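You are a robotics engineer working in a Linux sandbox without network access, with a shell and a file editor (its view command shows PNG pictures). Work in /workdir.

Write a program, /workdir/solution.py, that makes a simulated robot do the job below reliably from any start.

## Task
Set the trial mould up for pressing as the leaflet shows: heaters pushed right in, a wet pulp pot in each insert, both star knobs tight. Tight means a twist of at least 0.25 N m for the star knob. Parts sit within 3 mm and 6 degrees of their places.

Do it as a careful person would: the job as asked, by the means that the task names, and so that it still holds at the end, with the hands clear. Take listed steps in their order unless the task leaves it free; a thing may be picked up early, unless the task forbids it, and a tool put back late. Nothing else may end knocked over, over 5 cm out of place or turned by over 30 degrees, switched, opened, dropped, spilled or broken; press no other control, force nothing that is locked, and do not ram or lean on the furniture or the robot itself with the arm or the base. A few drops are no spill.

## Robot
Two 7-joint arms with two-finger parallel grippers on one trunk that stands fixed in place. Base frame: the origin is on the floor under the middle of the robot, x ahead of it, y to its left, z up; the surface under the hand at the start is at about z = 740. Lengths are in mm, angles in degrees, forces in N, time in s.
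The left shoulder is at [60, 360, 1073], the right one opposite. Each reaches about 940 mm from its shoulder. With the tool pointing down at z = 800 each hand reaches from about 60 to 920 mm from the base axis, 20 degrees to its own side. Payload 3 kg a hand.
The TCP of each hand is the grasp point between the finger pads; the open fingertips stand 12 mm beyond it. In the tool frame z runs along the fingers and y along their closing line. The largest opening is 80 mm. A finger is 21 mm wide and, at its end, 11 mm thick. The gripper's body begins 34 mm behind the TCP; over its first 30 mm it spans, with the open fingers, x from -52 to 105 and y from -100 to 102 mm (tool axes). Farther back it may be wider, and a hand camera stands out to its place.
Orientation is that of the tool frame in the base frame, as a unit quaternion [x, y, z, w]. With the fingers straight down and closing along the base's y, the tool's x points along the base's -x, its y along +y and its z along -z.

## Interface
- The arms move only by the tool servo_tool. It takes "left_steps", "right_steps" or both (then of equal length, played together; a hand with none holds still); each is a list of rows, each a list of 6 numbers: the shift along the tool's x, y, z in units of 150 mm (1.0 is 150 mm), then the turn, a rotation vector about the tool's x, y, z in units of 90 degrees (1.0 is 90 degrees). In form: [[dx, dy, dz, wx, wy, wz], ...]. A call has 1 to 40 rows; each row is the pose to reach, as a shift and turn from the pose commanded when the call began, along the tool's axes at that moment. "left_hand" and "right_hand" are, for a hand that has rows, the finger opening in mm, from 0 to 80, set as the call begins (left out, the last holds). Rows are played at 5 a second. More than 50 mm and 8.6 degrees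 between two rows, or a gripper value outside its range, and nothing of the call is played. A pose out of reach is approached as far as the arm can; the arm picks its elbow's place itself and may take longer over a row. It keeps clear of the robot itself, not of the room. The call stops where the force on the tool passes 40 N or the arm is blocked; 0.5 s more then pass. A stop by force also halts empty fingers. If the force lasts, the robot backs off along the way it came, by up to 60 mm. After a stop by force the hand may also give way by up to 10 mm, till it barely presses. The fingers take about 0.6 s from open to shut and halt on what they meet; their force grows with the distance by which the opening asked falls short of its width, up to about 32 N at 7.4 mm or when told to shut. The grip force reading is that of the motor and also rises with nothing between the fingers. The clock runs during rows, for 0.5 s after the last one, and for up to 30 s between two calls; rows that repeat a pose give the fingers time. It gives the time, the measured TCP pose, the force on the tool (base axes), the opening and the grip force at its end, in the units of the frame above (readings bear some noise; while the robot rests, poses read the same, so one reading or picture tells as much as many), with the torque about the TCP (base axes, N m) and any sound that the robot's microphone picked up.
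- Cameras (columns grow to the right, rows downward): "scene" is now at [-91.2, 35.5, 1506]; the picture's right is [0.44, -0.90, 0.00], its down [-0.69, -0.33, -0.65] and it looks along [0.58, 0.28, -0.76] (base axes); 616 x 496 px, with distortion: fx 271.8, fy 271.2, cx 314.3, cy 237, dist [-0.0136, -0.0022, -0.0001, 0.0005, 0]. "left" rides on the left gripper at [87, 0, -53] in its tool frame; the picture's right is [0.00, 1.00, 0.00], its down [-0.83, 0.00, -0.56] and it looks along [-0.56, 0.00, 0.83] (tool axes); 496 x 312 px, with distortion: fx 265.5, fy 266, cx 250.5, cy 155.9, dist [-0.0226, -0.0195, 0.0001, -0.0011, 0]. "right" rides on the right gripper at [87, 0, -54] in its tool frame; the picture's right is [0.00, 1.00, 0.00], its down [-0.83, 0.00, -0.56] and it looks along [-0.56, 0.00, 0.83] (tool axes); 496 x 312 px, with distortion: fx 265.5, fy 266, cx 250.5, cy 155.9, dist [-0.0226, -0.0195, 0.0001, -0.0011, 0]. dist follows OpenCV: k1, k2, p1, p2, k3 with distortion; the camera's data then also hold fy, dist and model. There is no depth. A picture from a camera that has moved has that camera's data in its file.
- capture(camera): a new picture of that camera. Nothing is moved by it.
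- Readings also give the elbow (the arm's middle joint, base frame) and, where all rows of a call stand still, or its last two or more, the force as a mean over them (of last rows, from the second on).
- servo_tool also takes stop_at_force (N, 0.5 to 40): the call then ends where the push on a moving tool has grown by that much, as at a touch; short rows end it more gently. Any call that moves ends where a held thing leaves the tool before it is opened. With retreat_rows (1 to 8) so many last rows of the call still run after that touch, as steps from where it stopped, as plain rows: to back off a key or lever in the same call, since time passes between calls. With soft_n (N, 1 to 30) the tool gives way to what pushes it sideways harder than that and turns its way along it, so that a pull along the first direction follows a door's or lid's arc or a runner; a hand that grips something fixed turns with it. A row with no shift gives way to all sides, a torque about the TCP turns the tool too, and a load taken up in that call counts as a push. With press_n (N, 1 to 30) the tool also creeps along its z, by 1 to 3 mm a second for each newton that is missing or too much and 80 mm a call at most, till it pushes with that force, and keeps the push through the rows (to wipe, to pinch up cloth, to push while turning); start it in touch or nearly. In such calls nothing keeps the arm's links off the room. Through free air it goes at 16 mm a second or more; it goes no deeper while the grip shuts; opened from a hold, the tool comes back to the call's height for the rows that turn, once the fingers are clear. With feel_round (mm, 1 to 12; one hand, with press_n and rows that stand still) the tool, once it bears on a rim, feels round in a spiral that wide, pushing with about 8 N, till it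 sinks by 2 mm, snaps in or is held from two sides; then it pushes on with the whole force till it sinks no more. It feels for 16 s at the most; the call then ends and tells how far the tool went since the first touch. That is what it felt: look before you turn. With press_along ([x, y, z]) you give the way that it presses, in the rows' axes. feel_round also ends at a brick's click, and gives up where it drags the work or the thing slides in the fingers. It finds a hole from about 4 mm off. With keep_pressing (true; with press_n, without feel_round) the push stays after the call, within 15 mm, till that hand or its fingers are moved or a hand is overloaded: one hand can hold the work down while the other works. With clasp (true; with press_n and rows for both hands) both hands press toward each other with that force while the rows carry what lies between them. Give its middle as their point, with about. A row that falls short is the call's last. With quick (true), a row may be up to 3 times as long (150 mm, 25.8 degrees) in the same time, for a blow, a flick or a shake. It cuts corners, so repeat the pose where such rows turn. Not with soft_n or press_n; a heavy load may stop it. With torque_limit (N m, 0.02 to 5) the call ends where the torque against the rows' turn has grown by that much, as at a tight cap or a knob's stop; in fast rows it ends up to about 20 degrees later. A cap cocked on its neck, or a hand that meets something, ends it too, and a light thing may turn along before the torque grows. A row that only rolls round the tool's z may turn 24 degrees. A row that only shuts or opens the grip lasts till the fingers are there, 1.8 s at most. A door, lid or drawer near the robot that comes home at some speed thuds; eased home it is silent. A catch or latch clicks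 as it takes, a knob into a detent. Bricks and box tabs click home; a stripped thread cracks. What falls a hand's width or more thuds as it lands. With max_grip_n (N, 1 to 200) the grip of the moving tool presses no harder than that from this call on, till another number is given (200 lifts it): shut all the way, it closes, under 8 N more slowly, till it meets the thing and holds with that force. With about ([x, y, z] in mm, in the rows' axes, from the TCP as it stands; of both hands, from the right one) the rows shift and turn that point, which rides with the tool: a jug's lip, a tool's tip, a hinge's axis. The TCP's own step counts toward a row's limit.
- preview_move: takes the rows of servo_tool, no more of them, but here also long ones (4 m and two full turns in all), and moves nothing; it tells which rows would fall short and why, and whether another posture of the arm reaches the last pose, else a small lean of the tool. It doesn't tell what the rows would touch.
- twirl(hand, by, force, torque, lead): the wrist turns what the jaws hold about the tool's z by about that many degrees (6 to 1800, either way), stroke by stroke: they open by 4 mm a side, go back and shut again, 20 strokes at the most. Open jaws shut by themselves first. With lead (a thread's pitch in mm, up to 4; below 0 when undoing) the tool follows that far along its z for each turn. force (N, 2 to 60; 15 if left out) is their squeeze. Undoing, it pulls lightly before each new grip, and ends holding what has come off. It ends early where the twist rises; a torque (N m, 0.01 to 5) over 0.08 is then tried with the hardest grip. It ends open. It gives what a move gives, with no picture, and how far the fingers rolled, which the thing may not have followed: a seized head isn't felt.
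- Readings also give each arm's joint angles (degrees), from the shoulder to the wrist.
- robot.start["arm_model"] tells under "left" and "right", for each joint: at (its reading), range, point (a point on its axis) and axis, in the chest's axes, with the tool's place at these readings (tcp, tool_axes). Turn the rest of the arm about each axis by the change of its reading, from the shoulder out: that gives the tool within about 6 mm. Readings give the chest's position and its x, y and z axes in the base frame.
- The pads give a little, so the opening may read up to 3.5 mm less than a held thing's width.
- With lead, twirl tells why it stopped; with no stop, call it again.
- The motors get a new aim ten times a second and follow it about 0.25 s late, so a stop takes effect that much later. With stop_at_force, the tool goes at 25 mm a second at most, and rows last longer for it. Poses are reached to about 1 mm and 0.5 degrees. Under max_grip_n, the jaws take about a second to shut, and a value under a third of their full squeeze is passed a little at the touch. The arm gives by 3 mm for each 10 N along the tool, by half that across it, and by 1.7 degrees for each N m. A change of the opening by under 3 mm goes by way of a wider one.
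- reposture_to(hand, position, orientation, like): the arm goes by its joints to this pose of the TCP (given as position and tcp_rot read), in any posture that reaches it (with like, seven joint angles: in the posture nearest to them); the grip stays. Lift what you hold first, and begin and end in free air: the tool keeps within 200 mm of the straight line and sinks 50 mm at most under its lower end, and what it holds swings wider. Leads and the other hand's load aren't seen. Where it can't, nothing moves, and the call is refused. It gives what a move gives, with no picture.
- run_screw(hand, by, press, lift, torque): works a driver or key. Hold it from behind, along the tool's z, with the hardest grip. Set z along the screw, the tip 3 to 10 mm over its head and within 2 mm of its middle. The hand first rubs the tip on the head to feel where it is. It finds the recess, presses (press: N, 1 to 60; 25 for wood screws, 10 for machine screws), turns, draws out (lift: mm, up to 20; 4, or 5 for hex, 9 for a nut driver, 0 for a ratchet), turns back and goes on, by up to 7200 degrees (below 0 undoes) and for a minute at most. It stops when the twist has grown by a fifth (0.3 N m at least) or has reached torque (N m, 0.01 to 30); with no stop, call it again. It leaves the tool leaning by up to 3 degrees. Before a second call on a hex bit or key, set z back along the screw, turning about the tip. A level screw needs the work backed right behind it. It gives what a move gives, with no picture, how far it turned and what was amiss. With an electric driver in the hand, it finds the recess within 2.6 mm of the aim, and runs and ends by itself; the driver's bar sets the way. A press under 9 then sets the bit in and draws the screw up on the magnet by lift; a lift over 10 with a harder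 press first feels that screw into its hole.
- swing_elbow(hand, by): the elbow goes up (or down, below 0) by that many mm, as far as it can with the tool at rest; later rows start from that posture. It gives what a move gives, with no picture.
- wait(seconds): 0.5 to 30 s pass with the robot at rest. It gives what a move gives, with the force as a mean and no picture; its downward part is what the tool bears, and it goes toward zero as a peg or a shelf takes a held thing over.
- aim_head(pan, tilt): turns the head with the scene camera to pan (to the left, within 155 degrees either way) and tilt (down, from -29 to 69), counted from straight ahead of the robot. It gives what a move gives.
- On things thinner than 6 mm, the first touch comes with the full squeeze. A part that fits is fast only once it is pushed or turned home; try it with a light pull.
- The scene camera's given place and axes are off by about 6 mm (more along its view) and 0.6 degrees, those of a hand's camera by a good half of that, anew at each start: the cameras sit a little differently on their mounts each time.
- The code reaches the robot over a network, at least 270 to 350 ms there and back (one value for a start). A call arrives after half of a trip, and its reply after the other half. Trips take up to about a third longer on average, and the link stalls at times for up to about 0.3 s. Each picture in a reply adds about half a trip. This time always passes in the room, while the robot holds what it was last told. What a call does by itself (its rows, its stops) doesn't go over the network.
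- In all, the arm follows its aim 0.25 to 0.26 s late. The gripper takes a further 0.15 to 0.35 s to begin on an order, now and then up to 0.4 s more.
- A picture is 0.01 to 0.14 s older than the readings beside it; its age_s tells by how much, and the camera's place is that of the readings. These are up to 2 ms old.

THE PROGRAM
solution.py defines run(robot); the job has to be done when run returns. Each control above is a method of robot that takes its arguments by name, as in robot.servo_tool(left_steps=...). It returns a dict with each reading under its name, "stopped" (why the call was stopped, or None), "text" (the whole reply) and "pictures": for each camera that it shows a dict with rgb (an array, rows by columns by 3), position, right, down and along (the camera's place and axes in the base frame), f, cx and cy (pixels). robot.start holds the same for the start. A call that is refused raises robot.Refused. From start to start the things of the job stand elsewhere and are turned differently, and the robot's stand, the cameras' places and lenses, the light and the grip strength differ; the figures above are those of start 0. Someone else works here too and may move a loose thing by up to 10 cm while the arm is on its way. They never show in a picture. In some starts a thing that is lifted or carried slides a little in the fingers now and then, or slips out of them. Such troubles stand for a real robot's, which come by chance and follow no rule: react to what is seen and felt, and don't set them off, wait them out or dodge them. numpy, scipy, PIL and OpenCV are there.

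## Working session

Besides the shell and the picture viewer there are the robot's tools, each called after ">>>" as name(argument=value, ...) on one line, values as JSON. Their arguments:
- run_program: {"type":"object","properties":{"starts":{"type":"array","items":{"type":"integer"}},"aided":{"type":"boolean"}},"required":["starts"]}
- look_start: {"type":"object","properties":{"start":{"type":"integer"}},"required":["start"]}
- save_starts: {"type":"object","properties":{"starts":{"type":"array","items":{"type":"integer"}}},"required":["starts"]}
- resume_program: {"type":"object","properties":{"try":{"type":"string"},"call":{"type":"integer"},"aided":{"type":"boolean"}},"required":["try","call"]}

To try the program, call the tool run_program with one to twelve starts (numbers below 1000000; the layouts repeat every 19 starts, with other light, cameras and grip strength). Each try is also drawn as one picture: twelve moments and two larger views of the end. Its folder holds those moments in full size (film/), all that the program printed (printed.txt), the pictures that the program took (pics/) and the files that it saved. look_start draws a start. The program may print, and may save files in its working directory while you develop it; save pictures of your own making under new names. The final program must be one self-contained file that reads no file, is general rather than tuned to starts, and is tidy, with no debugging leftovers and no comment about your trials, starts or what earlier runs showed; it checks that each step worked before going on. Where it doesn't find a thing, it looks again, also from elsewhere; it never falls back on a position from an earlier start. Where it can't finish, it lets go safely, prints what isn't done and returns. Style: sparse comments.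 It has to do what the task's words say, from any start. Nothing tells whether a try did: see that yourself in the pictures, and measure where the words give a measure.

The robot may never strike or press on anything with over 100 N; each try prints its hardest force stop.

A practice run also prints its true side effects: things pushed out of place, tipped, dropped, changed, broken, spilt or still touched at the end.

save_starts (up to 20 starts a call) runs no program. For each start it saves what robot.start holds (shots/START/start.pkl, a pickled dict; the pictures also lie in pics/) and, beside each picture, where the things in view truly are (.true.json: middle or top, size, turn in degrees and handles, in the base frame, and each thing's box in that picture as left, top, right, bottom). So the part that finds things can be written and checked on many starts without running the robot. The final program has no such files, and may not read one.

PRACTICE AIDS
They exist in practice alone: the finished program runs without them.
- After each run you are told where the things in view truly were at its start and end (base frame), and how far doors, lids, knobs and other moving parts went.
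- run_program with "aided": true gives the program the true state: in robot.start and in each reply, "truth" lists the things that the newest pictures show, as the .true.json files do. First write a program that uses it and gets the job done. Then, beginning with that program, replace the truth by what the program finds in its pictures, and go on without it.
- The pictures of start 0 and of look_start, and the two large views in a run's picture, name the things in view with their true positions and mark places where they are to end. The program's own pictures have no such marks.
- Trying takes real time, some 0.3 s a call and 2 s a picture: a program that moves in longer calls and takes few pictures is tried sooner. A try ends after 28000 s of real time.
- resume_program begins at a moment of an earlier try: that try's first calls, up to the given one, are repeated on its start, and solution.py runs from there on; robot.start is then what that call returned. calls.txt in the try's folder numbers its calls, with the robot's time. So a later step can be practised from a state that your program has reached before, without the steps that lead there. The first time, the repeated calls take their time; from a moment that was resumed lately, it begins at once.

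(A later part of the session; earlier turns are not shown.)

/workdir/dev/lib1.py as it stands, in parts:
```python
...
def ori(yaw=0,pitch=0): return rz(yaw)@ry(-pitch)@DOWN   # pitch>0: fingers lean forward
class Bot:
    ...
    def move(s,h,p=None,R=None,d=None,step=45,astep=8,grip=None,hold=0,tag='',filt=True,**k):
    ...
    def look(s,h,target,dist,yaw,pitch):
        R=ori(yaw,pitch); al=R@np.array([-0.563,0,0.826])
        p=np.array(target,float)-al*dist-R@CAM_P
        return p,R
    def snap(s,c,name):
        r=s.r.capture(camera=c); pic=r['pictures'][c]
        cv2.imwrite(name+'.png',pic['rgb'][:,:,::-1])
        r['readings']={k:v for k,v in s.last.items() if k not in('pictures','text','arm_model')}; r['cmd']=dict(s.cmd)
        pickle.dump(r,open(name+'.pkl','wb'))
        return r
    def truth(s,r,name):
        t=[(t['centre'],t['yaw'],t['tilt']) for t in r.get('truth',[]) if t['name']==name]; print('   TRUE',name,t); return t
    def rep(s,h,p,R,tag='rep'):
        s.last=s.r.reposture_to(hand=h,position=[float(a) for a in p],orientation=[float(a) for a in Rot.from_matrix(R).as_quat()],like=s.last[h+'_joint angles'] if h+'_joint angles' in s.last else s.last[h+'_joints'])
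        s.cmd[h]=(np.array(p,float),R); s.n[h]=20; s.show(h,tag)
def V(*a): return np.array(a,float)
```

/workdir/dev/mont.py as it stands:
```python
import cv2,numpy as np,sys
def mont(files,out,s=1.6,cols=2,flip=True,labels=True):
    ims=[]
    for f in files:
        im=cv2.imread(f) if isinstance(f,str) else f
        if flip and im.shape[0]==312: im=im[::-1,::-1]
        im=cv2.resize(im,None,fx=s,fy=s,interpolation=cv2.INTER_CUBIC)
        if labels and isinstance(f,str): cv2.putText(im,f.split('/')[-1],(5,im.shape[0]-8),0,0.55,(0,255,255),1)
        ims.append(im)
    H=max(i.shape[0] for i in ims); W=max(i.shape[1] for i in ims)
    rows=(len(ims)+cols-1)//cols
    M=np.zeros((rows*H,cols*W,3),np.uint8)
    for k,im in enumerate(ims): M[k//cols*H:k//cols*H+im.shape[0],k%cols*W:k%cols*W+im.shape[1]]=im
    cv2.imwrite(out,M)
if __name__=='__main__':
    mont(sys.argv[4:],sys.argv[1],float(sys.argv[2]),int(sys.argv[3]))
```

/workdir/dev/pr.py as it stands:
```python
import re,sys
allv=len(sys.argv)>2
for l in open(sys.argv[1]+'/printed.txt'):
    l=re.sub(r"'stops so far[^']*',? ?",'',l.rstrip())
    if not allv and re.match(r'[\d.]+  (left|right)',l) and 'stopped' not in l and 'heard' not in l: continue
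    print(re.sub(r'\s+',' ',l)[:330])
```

>>> run_program(starts=[8,27], aided=true)

```text
start 8: the program ran to its end; ended at 65 s after 40 calls; force stops 0; side effects: none; picture: runs/011_start8/film.png
truly, at the start (base frame, mm): cartridge heater middle [395.0, -108.0, 764.0], turned -89.0 degrees; cavity insert middle [354.0, 228.0, 760.0], turned 20.0 degrees; wet pulp pot middle [486.0, 283.0, 756.0], turned 177.0 degrees; cartridge heater middle [396.0, -166.0, 764.0], turned -89.0 degrees; cavity insert middle [324.0, 374.0, 760.0], turned 86.0 degrees; wet pulp pot middle [396.0, 370.0, 756.0], turned -96.0 degrees; cartridge heater middle [397.0, -224.0, 764.0], turned -89.0 degrees; cavity insert middle [393.0, 568.0, 760.0], turned -122.0 degrees; wet pulp pot middle [393.0, 453.0, 756.0], turned -107.0 degrees; heat sensor middle [482.0, -229.0, 759.0], turned -40.0 degrees; punch plate middle [615.0, 397.0, 763.0], turned -70.0 degrees; stop sleeve middle [543.0, -74.0, 758.0], turned -59.0 degrees; stop sleeve middle [360.0, 118.0, 758.0], turned -41.0 degrees; star knob middle [533.0, -320.0, 749.0], turned -107.0 degrees; star knob middle [620.0, -208.0, 749.0], turned 94.0 degrees; mould leaflet middle [790.0, 6.0, 873.0], turned -86.0 degrees
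truly, at the end (base frame, mm): cartridge heater middle [395.0, -108.0, 764.0], turned -89.0 degrees; cavity insert middle [355.0, 228.0, 760.0], turned 20.0 degrees; wet pulp pot middle [486.0, 283.0, 756.0], turned 177.0 degrees; cartridge heater middle [396.0, -166.0, 764.0], turned -89.0 degrees; cavity insert middle [324.0, 374.0, 760.0], turned 86.0 degrees; wet pulp pot middle [396.0, 370.0, 756.0], turned -96.0 degrees; cartridge heater middle [397.0, -224.0, 764.0], turned -89.0 degrees; cavity insert middle [393.0, 568.0, 760.0], turned -122.0 degrees; wet pulp pot middle [393.0, 453.0, 756.0], turned -107.0 degrees; heat sensor middle [482.0, -229.0, 759.0], turned -40.0 degrees; punch plate middle [620.0, 400.0, 763.0], turned -67.0 degrees; stop sleeve middle [543.0, -74.0, 758.0], turned -59.0 degrees; stop sleeve middle [360.0, 118.0, 758.0], turned -41.0 degrees; star knob middle [533.0, -320.0, 749.0], turned -107.0 degrees; star knob middle [620.0, -208.0, 749.0], turned 94.0 degrees; white plate rest middle [574.0, 413.0, 758.0], turned -91.0 degrees
, 0)]
33.6 down left cmd [354. 228. 781.] d [0.4 0.1 0.8] [ 0.   0.  -0.1] F [0.6, -0.2, -4.1] T [0.02, -0.04, -0.02] w 52.0 27.4 
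   TRUE cavity insert [([356.0, 228.0, 771.0], 20.0, 0), ([324.0, 374.0, 760.0], 86.0, 0), ([393.0, 568.0, 760.0], -122.0, 0)]
36.4 fast up left cmd [354. 228. 893.] d [ 0.7 -0.3 -0.9] [ 0.   0.1 -0.1] F [-0.1, 0.4, -5.2] T [-0.02, -0.03, 0.0] w 52.0 27.4 
   TRUE cavity insert [([355.0, 228.0, 883.0], 20.0, 0), ([324.0, 374.0, 760.0], 86.0, 0), ([393.0, 568.0, 760.0], -122.0, 0)]
39.0  left cmd [354. 228. 781.] d [-1.3  0.4 -0.3] [ 0.   0.1 -0.1] F [-0.4, -1.0, -4.4] T [-0.01, 0.04, 0.02] w 52.0 26.8 
40.8  left cmd [353.9 228.  761. ] d [-0.6  0.4  8.8] [ 0.   0.1 -0.1] F [-2.3, 1.7, 2.9] T [0.15, 0.09, 0.01] w 52.0 26.9 ["stopped in row 5 (left hand): the force on the tool changed by as much as was asked; the commanded pose now lies on the row's line, as far along as th"]
42.9  left cmd [353.3 228.4 769.8] d [0. 0. 0.] [ 0.   0.1 -0.1] F [-0.3, 0.0, 0.4] T [0.0, 0.0, 0.03] w 71.7 0.1 
44.3  left cmd [354. 228. 893.] d [-1.3 -0.2 -0.1] [ 0.   0.  -0.1] F [-0.4, -0.5, -0.1] T [0.0, 0.03, -0.02] w 71.7 0.2 
47.0  left cmd [615. 397. 900.] d [ 1.2 -0.4 -0.2] [-0.   0.2 -0.2] F [-0.1, 0.5, 0.8] T [0.04, -0.01, 0.03] w 70.0 0.1 
48.6  left cmd [615. 397. 783.] d [0.5 0.8 1.7] [ 0.1 -0.3  0.3] F [0.0, 0.1, -0.2] T [0.0, 0.03, -0.01] w 70.0 0.0 
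50.9 grip plate left cmd [615.1 397.2 783.4] d [-0.1  0.3  1.2] [ 0.  -0.2  0.2] F [-0.9, 0.1, 0.4] T [-0.24, -0.02, -0.2] w 47.9 27.1 
   TRUE punch plate [([616.0, 397.0, 763.0], -70.0, 3)]
54.5 lift slow left cmd [615.1 397.2 823.4] d [-0.4  0.1  0.3] [-0.1 -0.2  0.2] F [-0.3, 0.0, 0.4] T [0.0, 0.02, 0.01] w 0.0 21.2 ['stopped in row 8 (left hand): the held thing left the tool; the commanded pose is now the measured one']
   TRUE punch plate [([620.0, 400.0, 763.0], -67.0, 3)]
57.4 lift slow left cmd [614.7 397.3 863.7] d [ 0.1 -0.6  1.6] [-0.1 -0.2  0.2] F [-0.5, -0.7, 0.0] T [0.0, -0.03, 0.04] w 0.0 21.2 
   TRUE punch plate [([620.0, 400.0, 763.0], -67.0, 3)]
60.4 lift slow left cmd [614.8 397.  904.5] d [-0.8 -0.2 -0.3] [-0.1 -0.2  0.2] F [0.2, -1.7, -0.1] T [-0.02, 0.03, -0.02] w 0.0 20.8 
   TRUE punch plate [([620.0, 400.0, 763.0], -67.0, 3)]
63.3  left cmd [614.5 396.9 904.4] d [-0.5 -0.2 -0.5] [-0.1 -0.2  0.2] F [0.0, 0.6, -0.5] T [0.03, 0.0, 0.02] w 72.3 0.1 
64.4  left cmd [615. 397. 903.] d [-0.3  0.6 -0.3] [-0.1 -0.2  0.2] F [-0.4, -0.2, 0.0] T [-0.02, 0.02, 0.0] w 72.3 0.0

start 27: the program ran to its end; ended at 62 s after 40 calls; force stops 0; side effects: none; picture: runs/011_start27/film.png
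truly, at the start (base frame, mm): cartridge heater middle [395.0, -107.0, 764.0], turned -89.0 degrees; cavity insert middle [354.0, 228.0, 760.0], turned 20.0 degrees; wet pulp pot middle [486.0, 284.0, 756.0], turned 177.0 degrees; cartridge heater middle [396.0, -165.0, 764.0], turned -89.0 degrees; cavity insert middle [323.0, 374.0, 760.0], turned 86.0 degrees; wet pulp pot middle [396.0, 370.0, 756.0], turned -96.0 degrees; cartridge heater middle [397.0, -223.0, 764.0], turned -89.0 degrees; cavity insert middle [392.0, 568.0, 760.0], turned -122.0 degrees; wet pulp pot middle [393.0, 453.0, 756.0], turned -107.0 degrees; heat sensor middle [482.0, -229.0, 759.0], turned -40.0 degrees; punch plate middle [614.0, 397.0, 763.0], turned -70.0 degrees; stop sleeve middle [543.0, -73.0, 758.0], turned -59.0 degrees; stop sleeve middle [360.0, 118.0, 758.0], turned -41.0 degrees; star knob middle [533.0, -320.0, 749.0], turned -107.0 degrees; star knob middle [620.0, -208.0, 749.0], turned 94.0 degrees; mould base middle [505.0, 100.0, 794.0], turned -90.0 degrees
truly, at the end (base frame, mm): cartridge heater middle [395.0, -107.0, 764.0], turned -89.0 degrees; cavity insert middle [353.0, 228.0, 760.0], turned 19.0 degrees; wet pulp pot middle [486.0, 284.0, 756.0], turned 177.0 degrees; cartridge heater middle [396.0, -165.0, 764.0], turned -89.0 degrees; cavity insert middle [323.0, 374.0, 760.0], turned 86.0 degrees; wet pulp pot middle [396.0, 370.0, 756.0], turned -96.0 degrees; cartridge heater middle [397.0, -223.0, 764.0], turned -89.0 degrees; cavity insert middle [392.0, 568.0, 760.0], turned -122.0 degrees; wet pulp pot middle [393.0, 453.0, 756.0], turned -107.0 degrees; heat sensor middle [482.0, -229.0, 759.0], turned -40.0 degrees; punch plate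 middle [621.0, 402.0, 763.0], turned -66.0 degrees; stop sleeve middle [543.0, -73.0, 758.0], turned -59.0 degrees; stop sleeve middle [360.0, 118.0, 758.0], turned -41.0 degrees; star knob middle [533.0, -320.0, 749.0], turned -107.0 degrees; star knob middle [620.0, -208.0, 749.0], turned 94.0 degrees; white plate rest middle [574.0, 413.0, 758.0], turned -91.0 degrees
 -122.0, 0)]
32.0 down left cmd [354. 228. 781.] d [ 1.  -0.5  0.4] [0. 0. 0.] F [0.6, -0.1, -4.9] T [0.01, -0.02, -0.02] w 51.8 29.2 
   TRUE cavity insert [([354.0, 227.0, 771.0], 19.0, 0), ([323.0, 374.0, 760.0], 86.0, 0), ([392.0, 568.0, 760.0], -122.0, 0)]
34.6 fast up left cmd [354. 228. 893.] d [ 0.  -0.9  0.4] [0.1 0.  0. ] F [0.1, 0.1, -4.1] T [-0.02, -0.03, 0.01] w 51.8 29.0 
   TRUE cavity insert [([353.0, 227.0, 883.0], 19.0, 0), ([323.0, 374.0, 760.0], 86.0, 0), ([392.0, 568.0, 760.0], -122.0, 0)]
37.1  left cmd [354. 228. 781.] d [-2.  -0.7 -0.6] [0. 0. 0.] F [0.2, -0.1, -5.7] T [-0.02, 0.0, -0.01] w 51.8 29.3 
38.8  left cmd [353.8 227.9 761. ] d [ 0.8  0.6 10.1] [0.1 0.1 0. ] F [-0.3, 0.8, -5.3] T [-0.03, -0.01, -0.02] w 51.8 29.2 ["stopped in row 5 (left hand): the force on the tool changed by as much as was asked; the commanded pose now lies on the row's line, as far along as th"]
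40.8  left cmd [354.6 228.5 771.1] d [ 0.3  0.3 -0.2] [0. 0. 0.] F [0.0, 0.6, 0.5] T [0.01, -0.01, 0.0] w 71.6 0.0 
42.2  left cmd [354. 228. 893.] d [ 0.7 -0.2  0. ] [ 0.  -0.1  0. ] F [0.5, 0.6, 0.2] T [-0.03, 0.0, 0.02] w 71.6 0.2 
45.0  left cmd [615. 397. 900.] d [-2.1  0.7 -0.2] [-0.3  0.  -0. ] F [0.1, 0.0, 0.5] T [-0.01, -0.03, 0.02] w 69.7 0.1 
46.6  left cmd [615. 397. 783.] d [-2.9 -0.5 -1. ] [-0.3  0.  -0. ] F [-0.1, -0.7, -0.2] T [0.06, -0.03, 0.01] w 69.7 0.1 
48.9 grip plate left cmd [614.3 396.9 782.8] d [-2.3 -0.4 -0.5] [-0.2  0.1 -0. ] F [0.8, -0.2, 0.8] T [-0.02, 0.0, 0.05] w 47.9 29.0 
   TRUE punch plate [([612.0, 397.0, 763.0], -70.0, 3)]
52.7 lift slow left cmd [614.3 396.9 822.8] d [-0.1 -0.2 -0.5] [-0.2 -0.3 -0. ] F [1.0, 0.0, -0.4] T [-0.03, -0.01, 0.03] w 0.0 22.5 ['stopped in row 8 (left hand): the held thing left the tool; the commanded pose is now the measured one']
   TRUE punch plate [([621.0, 402.0, 763.0], -66.0, 3)]
55.6 lift slow left cmd [614.2 396.7 862.2] d [-1.   1.2 -1.4] [-0.2 -0.3 -0. ] F [-0.3, -0.5, -0.3] T [0.02, 0.0, 0.02] w 0.0 22.5 
   TRUE punch plate [([621.0, 402.0, 763.0], -66.0, 3)]
58.5 lift slow left cmd [613.7 397.3 901.5] d [ 1.3 -1.   1. ] [-0.2 -0.3 -0. ] F [0.5, 0.6, -0.8] T [-0.01, -0.01, 0.0] w 0.0 21.9 
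   TRUE punch plate [([621.0, 402.0, 763.0], -66.0, 3)]
61.1  left cmd [614.1 397.  901.8] d [ 1.  -0.7  0.6] [-0.2 -0.3 -0. ] F [0.9, -0.2, -0.8] T [0.0, -0.03, 0.01] w 71.6 0.0 
62.1  left cmd [615. 397. 903.] d [ 0.2 -0.5 -0.6] [-0.2 -0.3 -0. ] F [-0.4, 0.6, -0.2] T [-0.01, 0.0, 0.02] w 71.6 0.0
```

```bash
cd /workdir; python3 dev/pr.py runs/011_start8 | head -20 | cut -c1-200;  python3 dev/pr.py runs/011_start27 | head -9 | cut -c1-200; python3 dev/mont.py tmp/a.png 1.5 2 runs/004_start8/plate_side.png runs/004_start8/plate_top.png runs/011_start8/plate1.png runs/004_start8/ins_side.png
```

```text
8.7 grip insert left cmd [353.9 227.7 772.9] d [-0.3 -1.1 -0.5] [ 0. 0. -0.1] F [-0.6, 0.5, -0.2] T [0.01, -0.02, 0.01] w 51.8 27.3
10.0 push left cmd [353.9 227.7 770.9] d [-0.3 -1.1 1.5] [ 0. 0. -0.1] F [0.1, 0.3, 6.9] T [-0.02, 0.06, -0.03] w 51.8 26.9
11.2 push left cmd [353.9 227.7 768.9] d [-0.3 -1.1 3.4] [ 0. -0.1 -0.1] F [-2.7, 2.6, 12.0] T [-0.08, 0.07, 0.03] w 51.8 27.3
12.5 push left cmd [353.9 227.7 766.9] d [-0.8 -1.8 6.1] [ 0. -0.1 0.1] F [-1.8, 1.8, 14.5] T [0.17, -0.06, 0.02] w 51.8 26.5
13.8 push left cmd [353.9 227.7 764.9] d [-0.7 -1.2 5.5] [ 0. -0.2 0.2] F [-0.8, 0.8, 16.3] T [0.2, -0.04, 0.04] w 51.8 27.4
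15.1 push left cmd [353.9 227.7 762.9] d [-0.3 -1.4 4.8] [ 0. -0.2 0.1] F [-1.8, 0.9, 17.9] T [0.17, 0.01, 0.07] w 51.8 27.1
16.4 push left cmd [353.9 227.7 760.9] d [ 0.9 -0.7 7.8] [ 0. -0.2 0.1] F [-3.4, 0.9, 21.4] T [0.07, 0.08, 0.05] w 51.7 26.6
22.7 grip insert left cmd [353.9 228. 770.1] d [-0.3 -0.3 0.5] [ 0. 0. -0.1] F [0.5, -0.1, 0.4] T [0.01, 0.0, 0.01] w 52.0 27.2
25.1 lift slow left cmd [353.9 228. 810.1] d [-0.8 -0.5 -0.3] [ 0. 0.1 -0.1] F [-0.1, -0.8, -5.0] T [-0.02, 0.01, -0.01] w 52.0 27.0
 TRUE cavity insert [([354.0, 227.0, 800.0], 20.0, 0), ([324.0, 374.0, 760.0], 86.0, 0), ([393.0, 568.0, 760.0], -122.0, 0)]
28.1 lift slow left cmd [353.8 227.9 850.1] d [-0.6 -0.4 0.8] [ 0. 0.1 -0.1] F [0.0, 0.1, -5.3] T [-0.02, 0.01, 0.02] w 52.0 27.0
 TRUE cavity insert [([354.0, 228.0, 840.0], 20.0, 0), ([324.0, 374.0, 760.0], 86.0, 0), ([393.0, 568.0, 760.0], -122.0, 0)]
31.1 lift slow left cmd [353.7 227.9 890.2] d [-2. -0.9 -0.4] [ 0. 0.1 -0.1] F [-0.6, 0.0, -5.1] T [-0.01, 0.04, 0.02] w 52.0 26.3
 TRUE cavity insert [([353.0, 228.0, 880.0], 20.0, 0), ([324.0, 374.0, 760.0], 86.0, 0), ([393.0, 568.0, 760.0], -122.0, 0)]
33.6 down left cmd [354. 228. 781.] d [0.4 0.1 0.8] [ 0. 0. -0.1] F [0.6, -0.2, -4.1] T [0.02, -0.04, -0.02] w 52.0 27.4
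 TRUE cavity insert [([356.0, 228.0, 771.0], 20.0, 0), ([324.0, 374.0, 760.0], 86.0, 0), ([393.0, 568.0, 760.0], -122.0, 0)]
36.4 fast up left cmd [354. 228. 893.] d [ 0.7 -0.3 -0.9] [ 0. 0.1 -0.1] F [-0.1, 0.4, -5.2] T [-0.02, -0.03, 0.0] w 52.0 27.4
 TRUE cavity insert [([355.0, 228.0, 883.0], 20.0, 0), ([324.0, 374.0, 760.0], 86.0, 0), ([393.0, 568.0, 760.0], -122.0, 0)]
40.8 left cmd [353.9 228. 761. ] d [-0.6 0.4 8.8] [ 0. 0.1 -0.1] F [-2.3, 1.7, 2.9] T [0.15, 0.09, 0.01] w 52.0 26.9 ["stopped in row 5 (left hand): the force on the tool changed by as much as was ask
50.9 grip plate left cmd [615.1 397.2 783.4] d [-0.1 0.3 1.2] [ 0. -0.2 0.2] F [-0.9, 0.1, 0.4] T [-0.24, -0.02, -0.2] w 47.9 27.1
8.1 grip insert left cmd [353.9 227.7 772.8] d [-0.3 -1.3 -0.9] [0. 0.1 0. ] F [0.7, -0.6, -0.1] T [-0.03, -0.08, -0.04] w 51.9 28.6
9.3 push left cmd [353.9 227.7 770.8] d [-0.3 -1.3 1.1] [0. 0.1 0.1] F [-1.6, 0.5, 6.2] T [-0.02, 0.05, 0.01] w 51.9 29.5
10.5 push left cmd [353.9 227.7 768.8] d [-0.3 -1.3 3. ] [0. 0.1 0.1] F [-0.3, 0.2, 7.9] T [0.05, 0.03, 0.03] w 51.9 29.7
11.7 push left cmd [353.9 227.7 766.8] d [ 0.5 -0.8 6.2] [ 0. -0.1 0.1] F [-3.2, 1.2, 15.6] T [0.26, -0.01, 0.05] w 51.9 29.0
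12.9 push left cmd [353.9 227.7 764.8] d [ 0.3 -1.2 5.1] [ 0. -0.1 0.1] F [-3.8, 4.6, 15.5] T [0.25, 0.01, 0.06] w 51.9 29.1
14.1 push left cmd [353.9 227.7 762.8] d [ 0.8 -0.9 5.1] [ 0. -0.1 0.2] F [-2.0, 1.3, 16.1] T [0.04, 0.0, 0.03] w 51.8 28.9
15.3 push left cmd [353.9 227.7 760.8] d [ 0.8 -0.9 7.1] [ 0. -0.1 0.1] F [-2.5, 3.7, 20.9] T [0.06, 0.05, 0.0] w 51.8 29.3
21.4 grip insert left cmd [354. 227.9 769.9] d [ 0.1 -0.4 -0.2] [0. 0. 0.] F [0.7, 1.7, -0.6] T [-0.02, -0.04, 0.04] w 51.8 28.9
23.8 lift slow left cmd [354. 227.9 809.9] d [-0.2 0. -0.5] [0. 0. 0.] F [-0.4, -0.3, -5.4] T [0.0, -0.01, 0.0] w 51.8 28.9
```

View /workdir/tmp/a.png

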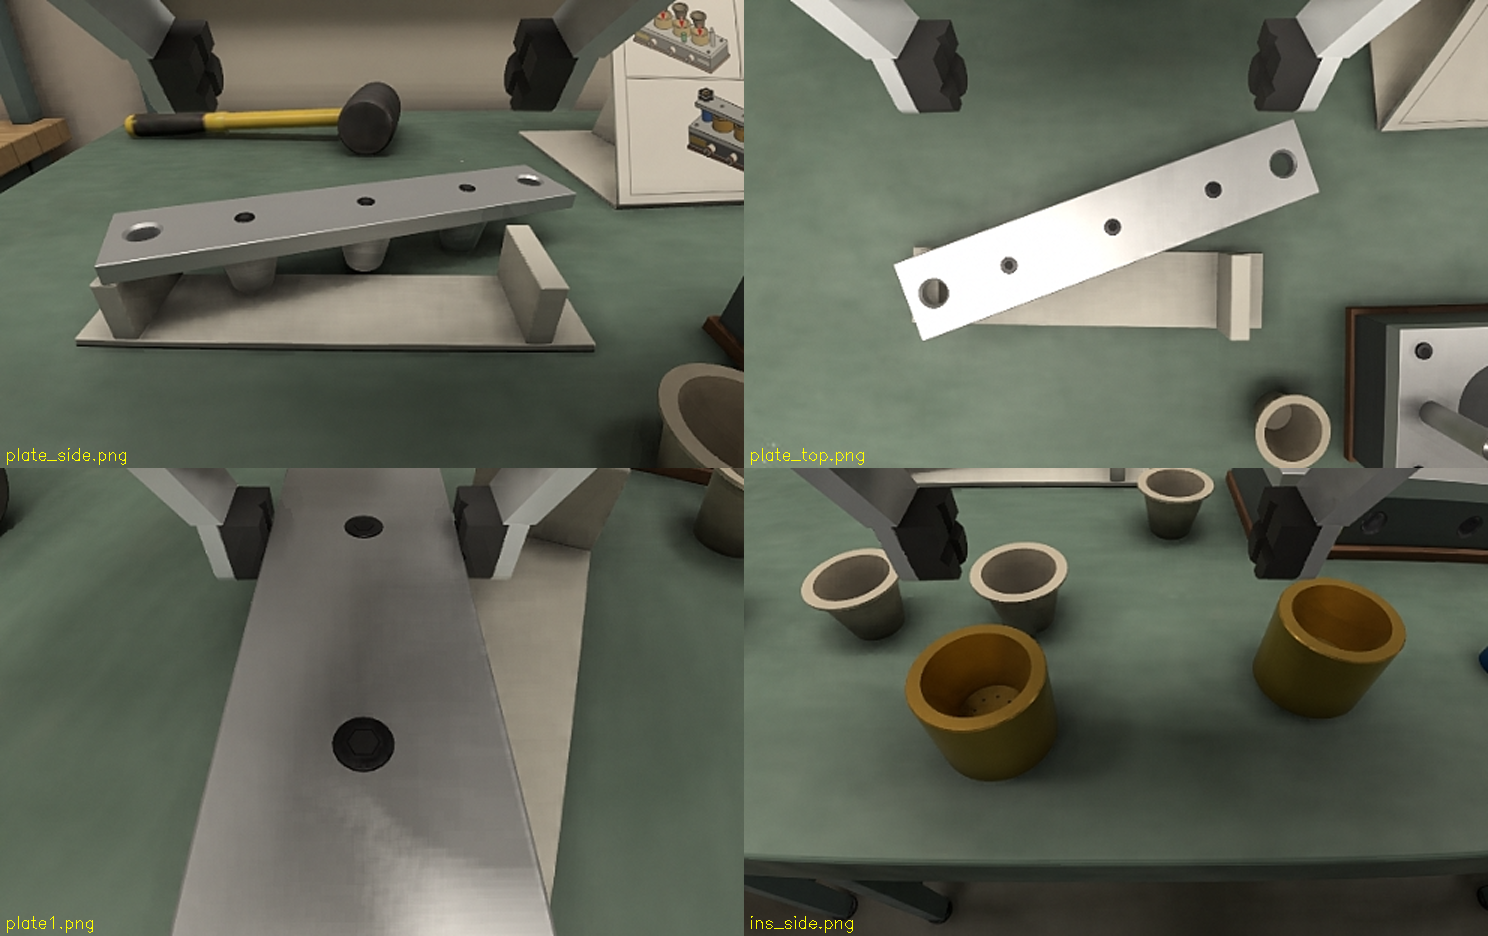

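```bash
cd /workdir; python3 - <<'E'
import cv2,numpy as np
ims=[]
for f,box in (('runs/004_start8/plate_top.png',(70,0,180,90)),('runs/004_start8/plate_top.png',(320,0,430,90)),('runs/011_start8/plate1.png',(110,0,220,90)),('runs/006_start8/fing_1.png',(190,0,300,90))):
    im=cv2.imread(f)[::-1,::-1][box[1]:box[3],box[0]:box[2]].astype(np.float32)
    im=np.clip((im/255)**0.5*330-40,0,255).astype(np.uint8)
    ims.append(cv2.resize(im,None,fx=6,fy=6,interpolation=cv2.INTER_CUBIC))
cv2.imwrite('tmp/a.png',np.vstack([np.hstack(ims[:2]),np.hstack(ims[2:])]))
E
```

```text
(no output)
```

View /workdir/tmp/a.png

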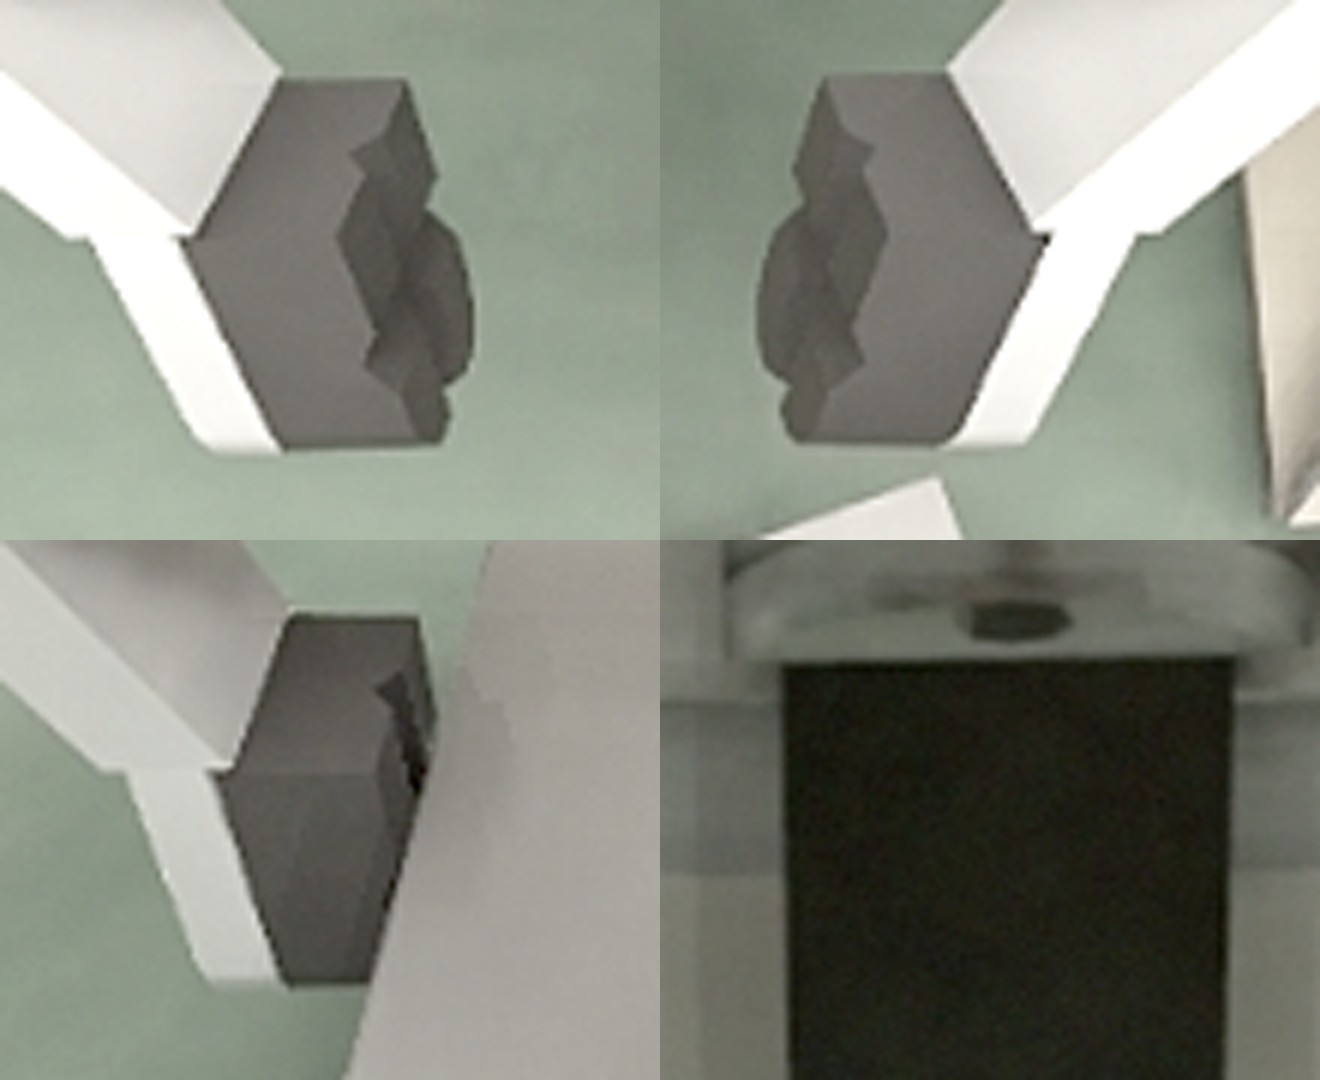

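```bash
cd /workdir; cat > dev/ex10.py <<'E'
def run(robot):
    b=Bot(robot); X,Y=505,100
    def see(h,name,what): return b.truth(b.snap(h,name),what)
    h='left'
    b.move(h,[500,300,950],ori())
    c=V(615,397,763); yaw=-70
    for k,dz in enumerate((12,14.5,17,9,19)):
        g=c+[0,0,dz]
        b.move(h,g+[0,0,60],ori(yaw),grip=70); b.move(h,g,hold=1); b.move(h,grip=0,hold=4,tag=f'grip plate {dz}'); see(h,f'p{k}0','punch plate')
        b.move(h,d=V(0,0,30),step=6,hold=1,tag='lift'); see(h,f'p{k}1','punch plate')
        if b.last[h+'_gripper_width']>30:
            b.move(h,[680,420,g[2]+30],ori(-90),step=25,hold=10,tag='over'); see(h,f'p{k}2','punch plate')
            b.move(h,d=V(0,0,80),step=25,hold=10,tag='up'); see(h,f'p{k}3','punch plate'); b.move(h,d=V(0,0,-100),step=25,hold=1,tag='dn')
            b.move(h,d=V(0,0,-25),step=3,stop_at_force=5,tag='set')
        b.move(h,grip=70,hold=3); b.move(h,d=V(0,0,60)); q=see(h,f'p{k}4','punch plate')[0]; c=V(*q[0]); yaw=q[1]
E
cat dev/lib1.py dev/ex10.py > solution.py
```

```text
(no output)
```

>>> run_program(starts=[27], aided=true)

```text
start 27: the program ran to its end; ended at 117 s after 76 calls; force stops 0; side effects: none; picture: runs/012_start27/film.png
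truly, at the start (base frame, mm): cartridge heater middle [395.0, -107.0, 764.0], turned -89.0 degrees; cavity insert middle [354.0, 228.0, 760.0], turned 20.0 degrees; wet pulp pot middle [486.0, 284.0, 756.0], turned 177.0 degrees; cartridge heater middle [396.0, -165.0, 764.0], turned -89.0 degrees; cavity insert middle [323.0, 374.0, 760.0], turned 86.0 degrees; wet pulp pot middle [396.0, 370.0, 756.0], turned -96.0 degrees; cartridge heater middle [397.0, -223.0, 764.0], turned -89.0 degrees; cavity insert middle [392.0, 568.0, 760.0], turned -122.0 degrees; wet pulp pot middle [393.0, 453.0, 756.0], turned -107.0 degrees; heat sensor middle [482.0, -229.0, 759.0], turned -40.0 degrees; punch plate middle [614.0, 397.0, 763.0], turned -70.0 degrees; stop sleeve middle [543.0, -73.0, 758.0], turned -59.0 degrees; stop sleeve middle [360.0, 118.0, 758.0], turned -41.0 degrees; star knob middle [533.0, -320.0, 749.0], turned -107.0 degrees; star knob middle [620.0, -208.0, 749.0], turned 94.0 degrees; mould base middle [505.0, 100.0, 794.0], turned -90.0 degrees
truly, at the end (base frame, mm): cartridge heater middle [395.0, -107.0, 764.0], turned -89.0 degrees; cavity insert middle [354.0, 228.0, 760.0], turned 20.0 degrees; wet pulp pot middle [486.0, 284.0, 756.0], turned 177.0 degrees; cartridge heater middle [396.0, -165.0, 764.0], turned -89.0 degrees; cavity insert middle [323.0, 374.0, 760.0], turned 86.0 degrees; wet pulp pot middle [396.0, 370.0, 756.0], turned -96.0 degrees; cartridge heater middle [397.0, -223.0, 764.0], turned -89.0 degrees; cavity insert middle [392.0, 568.0, 760.0], turned -122.0 degrees; wet pulp pot middle [393.0, 453.0, 756.0], turned -107.0 degrees; heat sensor middle [482.0, -229.0, 759.0], turned -40.0 degrees; punch plate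 middle [681.0, 419.0, 760.0], turned -90.0 degrees; stop sleeve middle [543.0, -73.0, 758.0], turned -59.0 degrees; stop sleeve middle [360.0, 118.0, 758.0], turned -41.0 degrees; star knob middle [533.0, -320.0, 749.0], turned -107.0 degrees; star knob middle [620.0, -208.0, 749.0], turned 94.0 degrees; white plate rest middle [574.0, 413.0, 758.0], turned -91.0 degrees
0.03] w 47.6 28.6 
   TRUE punch plate [([680.0, 419.0, 870.0], -90.0, 0)]
88.7 dn left cmd [680.  419.7 778.9] d [ 1.5  0.4 -0.5] [-0.3 -0.  -0. ] F [0.0, 0.0, -4.5] T [-0.01, -0.04, 0.02] w 47.6 29.2 
90.7 set left cmd [680.2 419.8 753.8] d [ 0.4  0.5 13.9] [-0.3 -0.  -0. ] F [-1.4, -1.1, -1.1] T [-0.33, 0.0, -0.08] w 47.6 28.7 ["stopped in row 6 (left hand): the force on the tool changed by as much as was asked; the commanded pose now lies on the row's line, as far along as th"]
93.1  left cmd [680.6 420.3 767.7] d [-1.1  0.3  0.8] [-0.3 -0.  -0. ] F [-0.2, -0.5, -0.6] T [-0.01, 0.01, 0.04] w 69.6 0.1 
94.3  left cmd [680.6 420.3 827.7] d [-1.9  0.6 -1.6] [-0.3 -0.  -0. ] F [0.0, -0.9, 0.1] T [-0.02, 0.05, 0.01] w 69.6 0.1 
   TRUE punch plate [([680.0, 421.0, 760.0], -90.0, 0)]
95.8  left cmd [680. 421. 839.] d [-1.9  0.7  0.8] [-0.3 -0.  -0. ] F [0.0, -0.5, -0.6] T [-0.01, -0.01, 0.02] w 69.6 0.1 
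97.2  left cmd [680. 421. 779.] d [ 2.7 -1.4  0.9] [-0.3 -0.  -0. ] F [-0.2, 0.1, 0.9] T [0.01, -0.01, 0.01] w 69.6 0.1 
99.4 grip plate 19 left cmd [680.7 420.6 779.2] d [ 2.1 -1.1  0.5] [-0.2 -0.1 -0. ] F [-0.6, 0.6, 0.4] T [0.31, 0.02, 0.11] w 47.7 29.0 
   TRUE punch plate [([682.0, 421.0, 760.0], -90.0, 0)]
101.8 lift left cmd [680.7 420.6 809.2] d [-0.2  0.6  1.3] [-0.2 -0.1 -0. ] F [-0.5, -0.4, -5.0] T [-0.03, 0.04, -0.02] w 47.7 28.8 
   TRUE punch plate [([681.0, 420.0, 790.0], -90.0, 0)]
105.3 over left cmd [680. 420. 809.] d [ 0.9 -0.9  0.1] [-0.2 -0.1 -0. ] F [-0.2, 0.0, -5.1] T [0.02, 0.01, 0.01] w 47.7 28.9 
   TRUE punch plate [([680.0, 419.0, 789.0], -90.0, 0)]
109.4 up left cmd [680. 420. 889.] d [ 1.1 -1.8 -1. ] [-0.2 -0.1 -0. ] F [-0.3, -0.1, -4.6] T [0.0, 0.0, -0.01] w 47.7 28.9 
   TRUE punch plate [([680.0, 418.0, 869.0], -90.0, 0)]
111.6 dn left cmd [680.2 419.7 788.8] d [-1.5 -1.2  0.5] [-0.2 -0.1 -0. ] F [-0.3, 0.0, -3.9] T [0.04, 0.04, -0.03] w 47.7 28.9 
113.6 set left cmd [680.  419.5 763.9] d [ 1.4  0.5 16.7] [-0.2 -0.1 -0. ] F [-0.1, 0.7, -3.6] T [-0.01, 0.0, 0.02] w 47.7 29.4 ["stopped in row 6 (left hand): the force on the tool changed by as much as was asked; the commanded pose now lies on the row's line, as far along as th"]
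115.6  left cmd [681.4 420.  780.6] d [-1.  -0.9 -1.4] [-0.2 -0.1 -0. ] F [0.4, 0.6, 0.7] T [0.01, 0.03, 0.01] w 69.8 0.0 
116.8  left cmd [681.4 420.  840.6] d [-1.1  0.6  1. ] [-0.2 -0.1 -0. ] F [1.2, 0.1, -1.1] T [-0.03, -0.04, 0.01] w 69.8 0.1 
   TRUE punch plate [([681.0, 419.0, 760.0], -90.0, 0)]
```

```bash
cd /workdir; python3 dev/pr.py runs/012_start27 | cut -c1-170 | head -48
```

```text
8.2 grip plate 12 left cmd [614.8 396.7 775.2] d [-0.7 -1. 0.9] [-0.1 -0.2 -0.2] F [-0.3, -0.9, -0.3] T [0.27, 0.05, 0.12] w 47.8 28.8
 TRUE punch plate [([614.0, 397.0, 763.0], -70.0, 3)]
10.6 lift left cmd [614.8 396.7 805.2] d [-0.4 -0. -0.1] [-0.1 -0.2 -0.2] F [-0.7, 0.8, -4.5] T [-0.04, 0.0, 0.04] w 47.8 28.7
 TRUE punch plate [([615.0, 399.0, 791.0], -70.0, 2)]
14.5 over left cmd [680. 420. 805.] d [-0.4 -0.1 -0.5] [-0. 0.3 -0. ] F [0.4, -0.3, -3.4] T [0.0, -0.01, -0.01] w 47.8 28.7
 TRUE punch plate [([681.0, 423.0, 791.0], -90.0, 3)]
18.6 up left cmd [679.9 420. 884.9] d [ 0.5 0.4 -1.8] [-0.2 0.2 0.2] F [0.1, -0.1, -5.0] T [-0.01, 0.03, -0.03] w 47.8 29.8
 TRUE punch plate [([681.0, 422.0, 870.0], -90.0, 3)]
20.8 dn left cmd [680. 420. 784.7] d [-0.5 0.4 0.7] [-0.2 0.2 0.2] F [-0.2, -0.7, -4.6] T [0.0, 0.01, 0.02] w 47.8 29.1
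22.9 set left cmd [679.9 420.1 759.8] d [-1.2 -1.1 11.6] [-0.3 -0. 0.1] F [0.3, 0.1, -2.7] T [-0.1, -0.09, 0.04] w 47.8 29.0 ["stopped in row 7 (left hand): the force on 
 TRUE punch plate [([680.0, 421.0, 760.0], -90.0, 0)]
31.2 grip plate 14.5 left cmd [680.3 421.5 774.8] d [0.7 1.3 0.9] [-0.2 -0. -0. ] F [-1.7, -1.4, 2.8] T [-0.28, -0.04, -0.15] w 48.0 28.8
 TRUE punch plate [([681.0, 421.0, 760.0], -90.0, 0)]
33.7 lift left cmd [680.3 421.5 804.8] d [-0.8 0.2 -0.2] [-0.3 0.2 -0. ] F [0.4, 0.3, -4.7] T [0.05, -0.01, 0.0] w 48.0 29.2
 TRUE punch plate [([680.0, 420.0, 790.0], -90.0, 0)]
37.1 over left cmd [680. 420. 804.5] d [0.6 1.5 0.3] [-0.3 -0. -0. ] F [0.1, 0.1, -5.0] T [0.03, -0.02, 0.0] w 48.0 28.7
 TRUE punch plate [([680.0, 419.0, 789.0], -90.0, 0)]
41.2 up left cmd [680. 420. 884.5] d [0.1 1.4 1. ] [-0.3 -0. -0. ] F [-0.4, -1.0, -5.5] T [-0.01, 0.01, -0.01] w 48.0 29.3
 TRUE punch plate [([680.0, 420.0, 869.0], -90.0, 0)]
43.5 dn left cmd [680. 420.2 784.7] d [ 1.5 -0.2 1.3] [-0.3 0.2 -0. ] F [-0.3, -0.1, -4.0] T [0.0, 0.0, 0.03] w 48.0 29.2
45.5 set left cmd [680.2 420.2 759.9] d [ 1.5 -1. 15.4] [-0.3 0.2 -0. ] F [-0.2, -0.1, -2.8] T [-0.05, -0.02, 0.05] w 48.0 28.9 ["stopped in row 6 (left hand): the force 
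 TRUE punch plate [([681.0, 418.0, 760.0], -90.0, 0)]
54.3 grip plate 17 left cmd [680.9 418.1 777.3] d [-0.2 0.3 1.2] [-0.3 0.2 -0. ] F [-0.7, -0.2, 2.2] T [-0.21, 0.09, -0.13] w 47.8 29.5
 TRUE punch plate [([680.0, 418.0, 760.0], -90.0, 1)]
56.7 lift left cmd [680.9 418.1 807.3] d [-1.8 0.1 -0.7] [-0.3 -0. -0. ] F [0.4, -0.8, -5.0] T [-0.02, -0.01, 0.02] w 47.8 28.8
 TRUE punch plate [([679.0, 418.0, 789.0], -90.0, 1)]
60.2 over left cmd [680. 420. 807.] d [-1.1 0.8 1.5] [-0.3 -0. -0. ] F [-0.5, 0.5, -4.1] T [-0.01, 0.0, -0.02] w 47.8 29.1
 TRUE punch plate [([679.0, 420.0, 789.0], -90.0, 1)]
64.2 up left cmd [680. 420. 887.] d [-2.4 -0.7 0.7] [-0.3 -0. -0. ] F [-0.8, 0.2, -5.6] T [0.02, 0.01, 0.02] w 47.8 29.2
 TRUE punch plate [([679.0, 419.0, 869.0], -90.0, 1)]
66.5 dn left cmd [679.6 419.9 787.1] d [-2.6 -1.2 -0.6] [-0.3 -0. -0. ] F [-0.1, -1.0, -5.2] T [-0.02, -0.02, -0.01] w 47.8 29.0
68.4 set left cmd [679.2 419.7 762. ] d [-2.2 -0.8 17.4] [-0.3 -0. -0. ] F [0.5, 0.8, -4.4] T [0.04, 0.03, 0.0] w 47.8 29.2 ["stopped in row 6 (left hand): the force on t
 TRUE punch plate [([679.0, 419.0, 760.0], -90.0, 0)]
76.5 grip plate 9 left cmd [679. 418.9 768.8] d [-0.3 -0.2 -0.5] [-0.2 -0. -0. ] F [0.4, -0.4, 0.3] T [0.17, -0.04, -0.04] w 47.6 29.3
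 TRUE punch plate [([679.0, 419.0, 760.0], -90.0, 0)]
78.9 lift left cmd [679. 418.9 798.8] d [ 1.1 1.1 -0.8] [-0.3 -0. -0. ] F [-0.1, 0.5, -4.0] T [-0.03, 0.0, 0.06] w 47.6 28.6
 TRUE punch plate [([680.0, 419.0, 789.0], -90.0, 0)]
82.4 over left cmd [680. 420. 799.] d [-1. 0.2 -2.3] [-0.3 -0. -0. ] F [0.0, -0.4, -3.6] T [0.01, 0.0, -0.01] w 47.6 28.9
 TRUE punch plate [([680.0, 420.0, 789.0], -90.0, 0)]
86.5 up left cmd [680. 420. 879.] d [ 0.1 -1.8 -0.6] [-0.3 -0. -0. ] F [-0.8, -0.4, -3.7] T [-0.01, 0.0, -0.03] w 47.6 28.6
 TRUE punch plate [([680.0, 419.0, 870.0], -90.0, 0)]
88.7 dn left cmd [680. 419.7 778.9] d [ 1.5 0.4 -0.5] [-0.3 -0. -0. ] F [0.0, 0.0, -4.5] T [-0.01, -0.04, 0.02] w 47.6 29.2
90.7 set left cmd [680.2 419.8 753.8] d [ 0.4 0.5 13.9] [-0.3 -0. -0. ] F [-1.4, -1.1, -1.1] T [-0.33, 0.0, -0.08] w 47.6 28.7 ["stopped in row 6 (left hand): the force o
 TRUE punch plate [([680.0, 421.0, 760.0], -90.0, 0)]
99.4 grip plate 19 left cmd [680.7 420.6 779.2] d [ 2.1 -1.1 0.5] [-0.2 -0.1 -0. ] F [-0.6, 0.6, 0.4] T [0.31, 0.02, 0.11] w 47.7 29.0
 TRUE punch plate [([682.0, 421.0, 760.0], -90.0, 0)]
101.8 lift left cmd [680.7 420.6 809.2] d [-0.2 0.6 1.3] [-0.2 -0.1 -0. ] F [-0.5, -0.4, -5.0] T [-0.03, 0.04, -0.02] w 47.7 28.8
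 TRUE punch plate [([681.0, 420.0, 790.0], -90.0, 0)]
```

```bash
cd /workdir; cat > dev/ex11.py <<'E'
def run(robot):
    b=Bot(robot); X,Y=505,100
    def see(h,name,what): return b.truth(b.snap(h,name),what)
    def near(t,c): return V(*min(t,key=lambda q:np.hypot(q[0][0]-c[0],q[0][1]-c[1]))[0])
    def held(h): assert b.last[h+'_gripper_width']>5
    b.move('right',[450,-500,1000],ori())
    h='left'
    b.move(h,[500,200,950],ori()); b.move(h,[450,228,900]); b.rep(h,[400,228,900],ori())
    for k,(x,y,off) in enumerate(((354,228,0),(323,374,1.5),(392,568,3))):
        c=V(x,y,770); t=V(X,Y+64*(k-1),808)
        b.move(h,c+[0,0,120],ori(0),grip=72); b.rep(h,c+[0,0,40],ori(0)); b.move(h,c,hold=1); b.move(h,grip=0,hold=4,tag='grip insert'); b.move(h,d=V(0,0,10),step=5); b.move(h,c+[0,0,125],step=25,hold=1); held(h)
        b.move(h,t+[0,0,87],ori(-90),step=30); b.move(h,t+[0,off,20],hold=2); see(h,f'ins_above{k}','cavity insert'); held(h)
        b.move(h,t+[0,off,-6],step=3,stop_at_force=8,tag='insert in'); see(h,f'ins_in{k}','cavity insert')
        if b.cmd[h][0][2]>t[2]+4:
            b.move(h,hold=1,press_n=12,feel_round=5,tag='feel'); see(h,f'ins_feel{k}','cavity insert')
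        b.move(h,d=V(0,0,-10),step=2,stop_at_force=10,tag='insert push')
        b.move(h,grip=66,hold=3); b.move(h,d=V(0,0,82)); see(h,f'ins_done{k}','cavity insert')
    for k,(x,y,f) in enumerate(((486,284,4),(396,370,4),(393,453,4))):
        c=V(x,y,777); t=V(X,Y+64*(k-1),826)
        b.move(h,c+[0,0,122],ori(-90),grip=64); b.rep(h,c+[0,0,30],ori(-90)); b.move(h,c,hold=1); b.move(h,grip=0,hold=8,max_grip_n=f,tag='grip pot'); b.move(h,c+[0,0,122],hold=1); see(h,f'pot_grip{k}','wet pulp pot'); held(h)
        b.move(h,t+[0,0,74],ori(-90)); b.move(h,t+[0,1.5*k,30],hold=2); see(h,f'pot_above{k}','wet pulp pot')
        b.move(h,t+[0,1.5*k,-3],step=4,stop_at_force=3,tag='pot in'); see(h,f'pot_in{k}','wet pulp pot')
        b.move(h,grip=64,hold=5); b.move(h,d=V(0,0,70),max_grip_n=200); see(h,f'pot_done{k}','wet pulp pot')
    for k,(x,y) in enumerate(((360,118),(543,-73))):
        c=V(x,y,770); t=V(X,Y+110*(1-2*k),820)
        b.move(h,c+[0,0,129],ori(-90),grip=45); b.rep(h,c+[0,0,30],ori(-90)); b.move(h,c,hold=1); b.move(h,grip=0,hold=4,tag='grip sleeve'); b.move(h,c+[0,0,129],hold=1); held(h)
        b.move(h,t+[0,0,79],ori(-90)); b.move(h,t+[0,2.5*k,62],hold=2); see(h,f'sl_above{k}','stop sleeve')
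        b.move(h,t+[0,2.5*k,-4],step=4,stop_at_force=8,tag='sleeve in'); see(h,f'sl_in{k}','stop sleeve')
        if b.cmd[h][0][2]>t[2]+4:
            b.move(h,hold=1,press_n=10,feel_round=5,tag='feel'); see(h,f'sl_feel{k}','stop sleeve')
            b.move(h,t+[0,0,-4]+(b.cmd[h][0]-t)*[1,1,0],step=4,stop_at_force=8,tag='sleeve in')
        b.move(h,grip=45,hold=3); b.move(h,d=V(0,0,80)); see(h,f'sl_done{k}','stop sleeve')
    c=V(614,397,776)
    b.move(h,c+[0,0,117],ori(-70),grip=70); b.rep(h,c+[0,0,40],ori(-70)); b.move(h,c,hold=1); b.move(h,grip=0,hold=4,tag='grip plate'); b.move(h,d=V(0,0,10),step=5); b.move(h,c+[0,0,135],step=25,hold=1,tag='lift plate'); see(h,'plate2','punch plate'); held(h)
    t=V(X,Y,830)
    b.move(h,t+[0,0,76],ori(-90),step=30); b.move(h,t+[0,0,34],step=15,hold=2); q=see(h,'plate3','punch plate')
    b.move(h,d=V(X-q[0][0][0],Y-q[0][0][1],0),hold=1)
    b.move(h,d=V(0,0,-40),step=3,stop_at_force=10,tag='plate in'); see(h,'plate4','punch plate')
    b.move(h,d=V(0,0,-10),step=2,stop_at_force=15,tag='plate push'); see(h,'plate5','punch plate')
    b.move(h,grip=66,hold=3); b.move(h,d=V(0,0,100)); see(h,'plate6','punch plate')
    p,R=b.look(h,[X,Y,800],220,0,0); b.move(h,p,R,hold=2); see(h,'plate7','punch plate')
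    b.move(h,[450,500,1000],ori())
E
cat dev/lib1.py dev/ex11.py > solution.py
```

```text
(no output)
```

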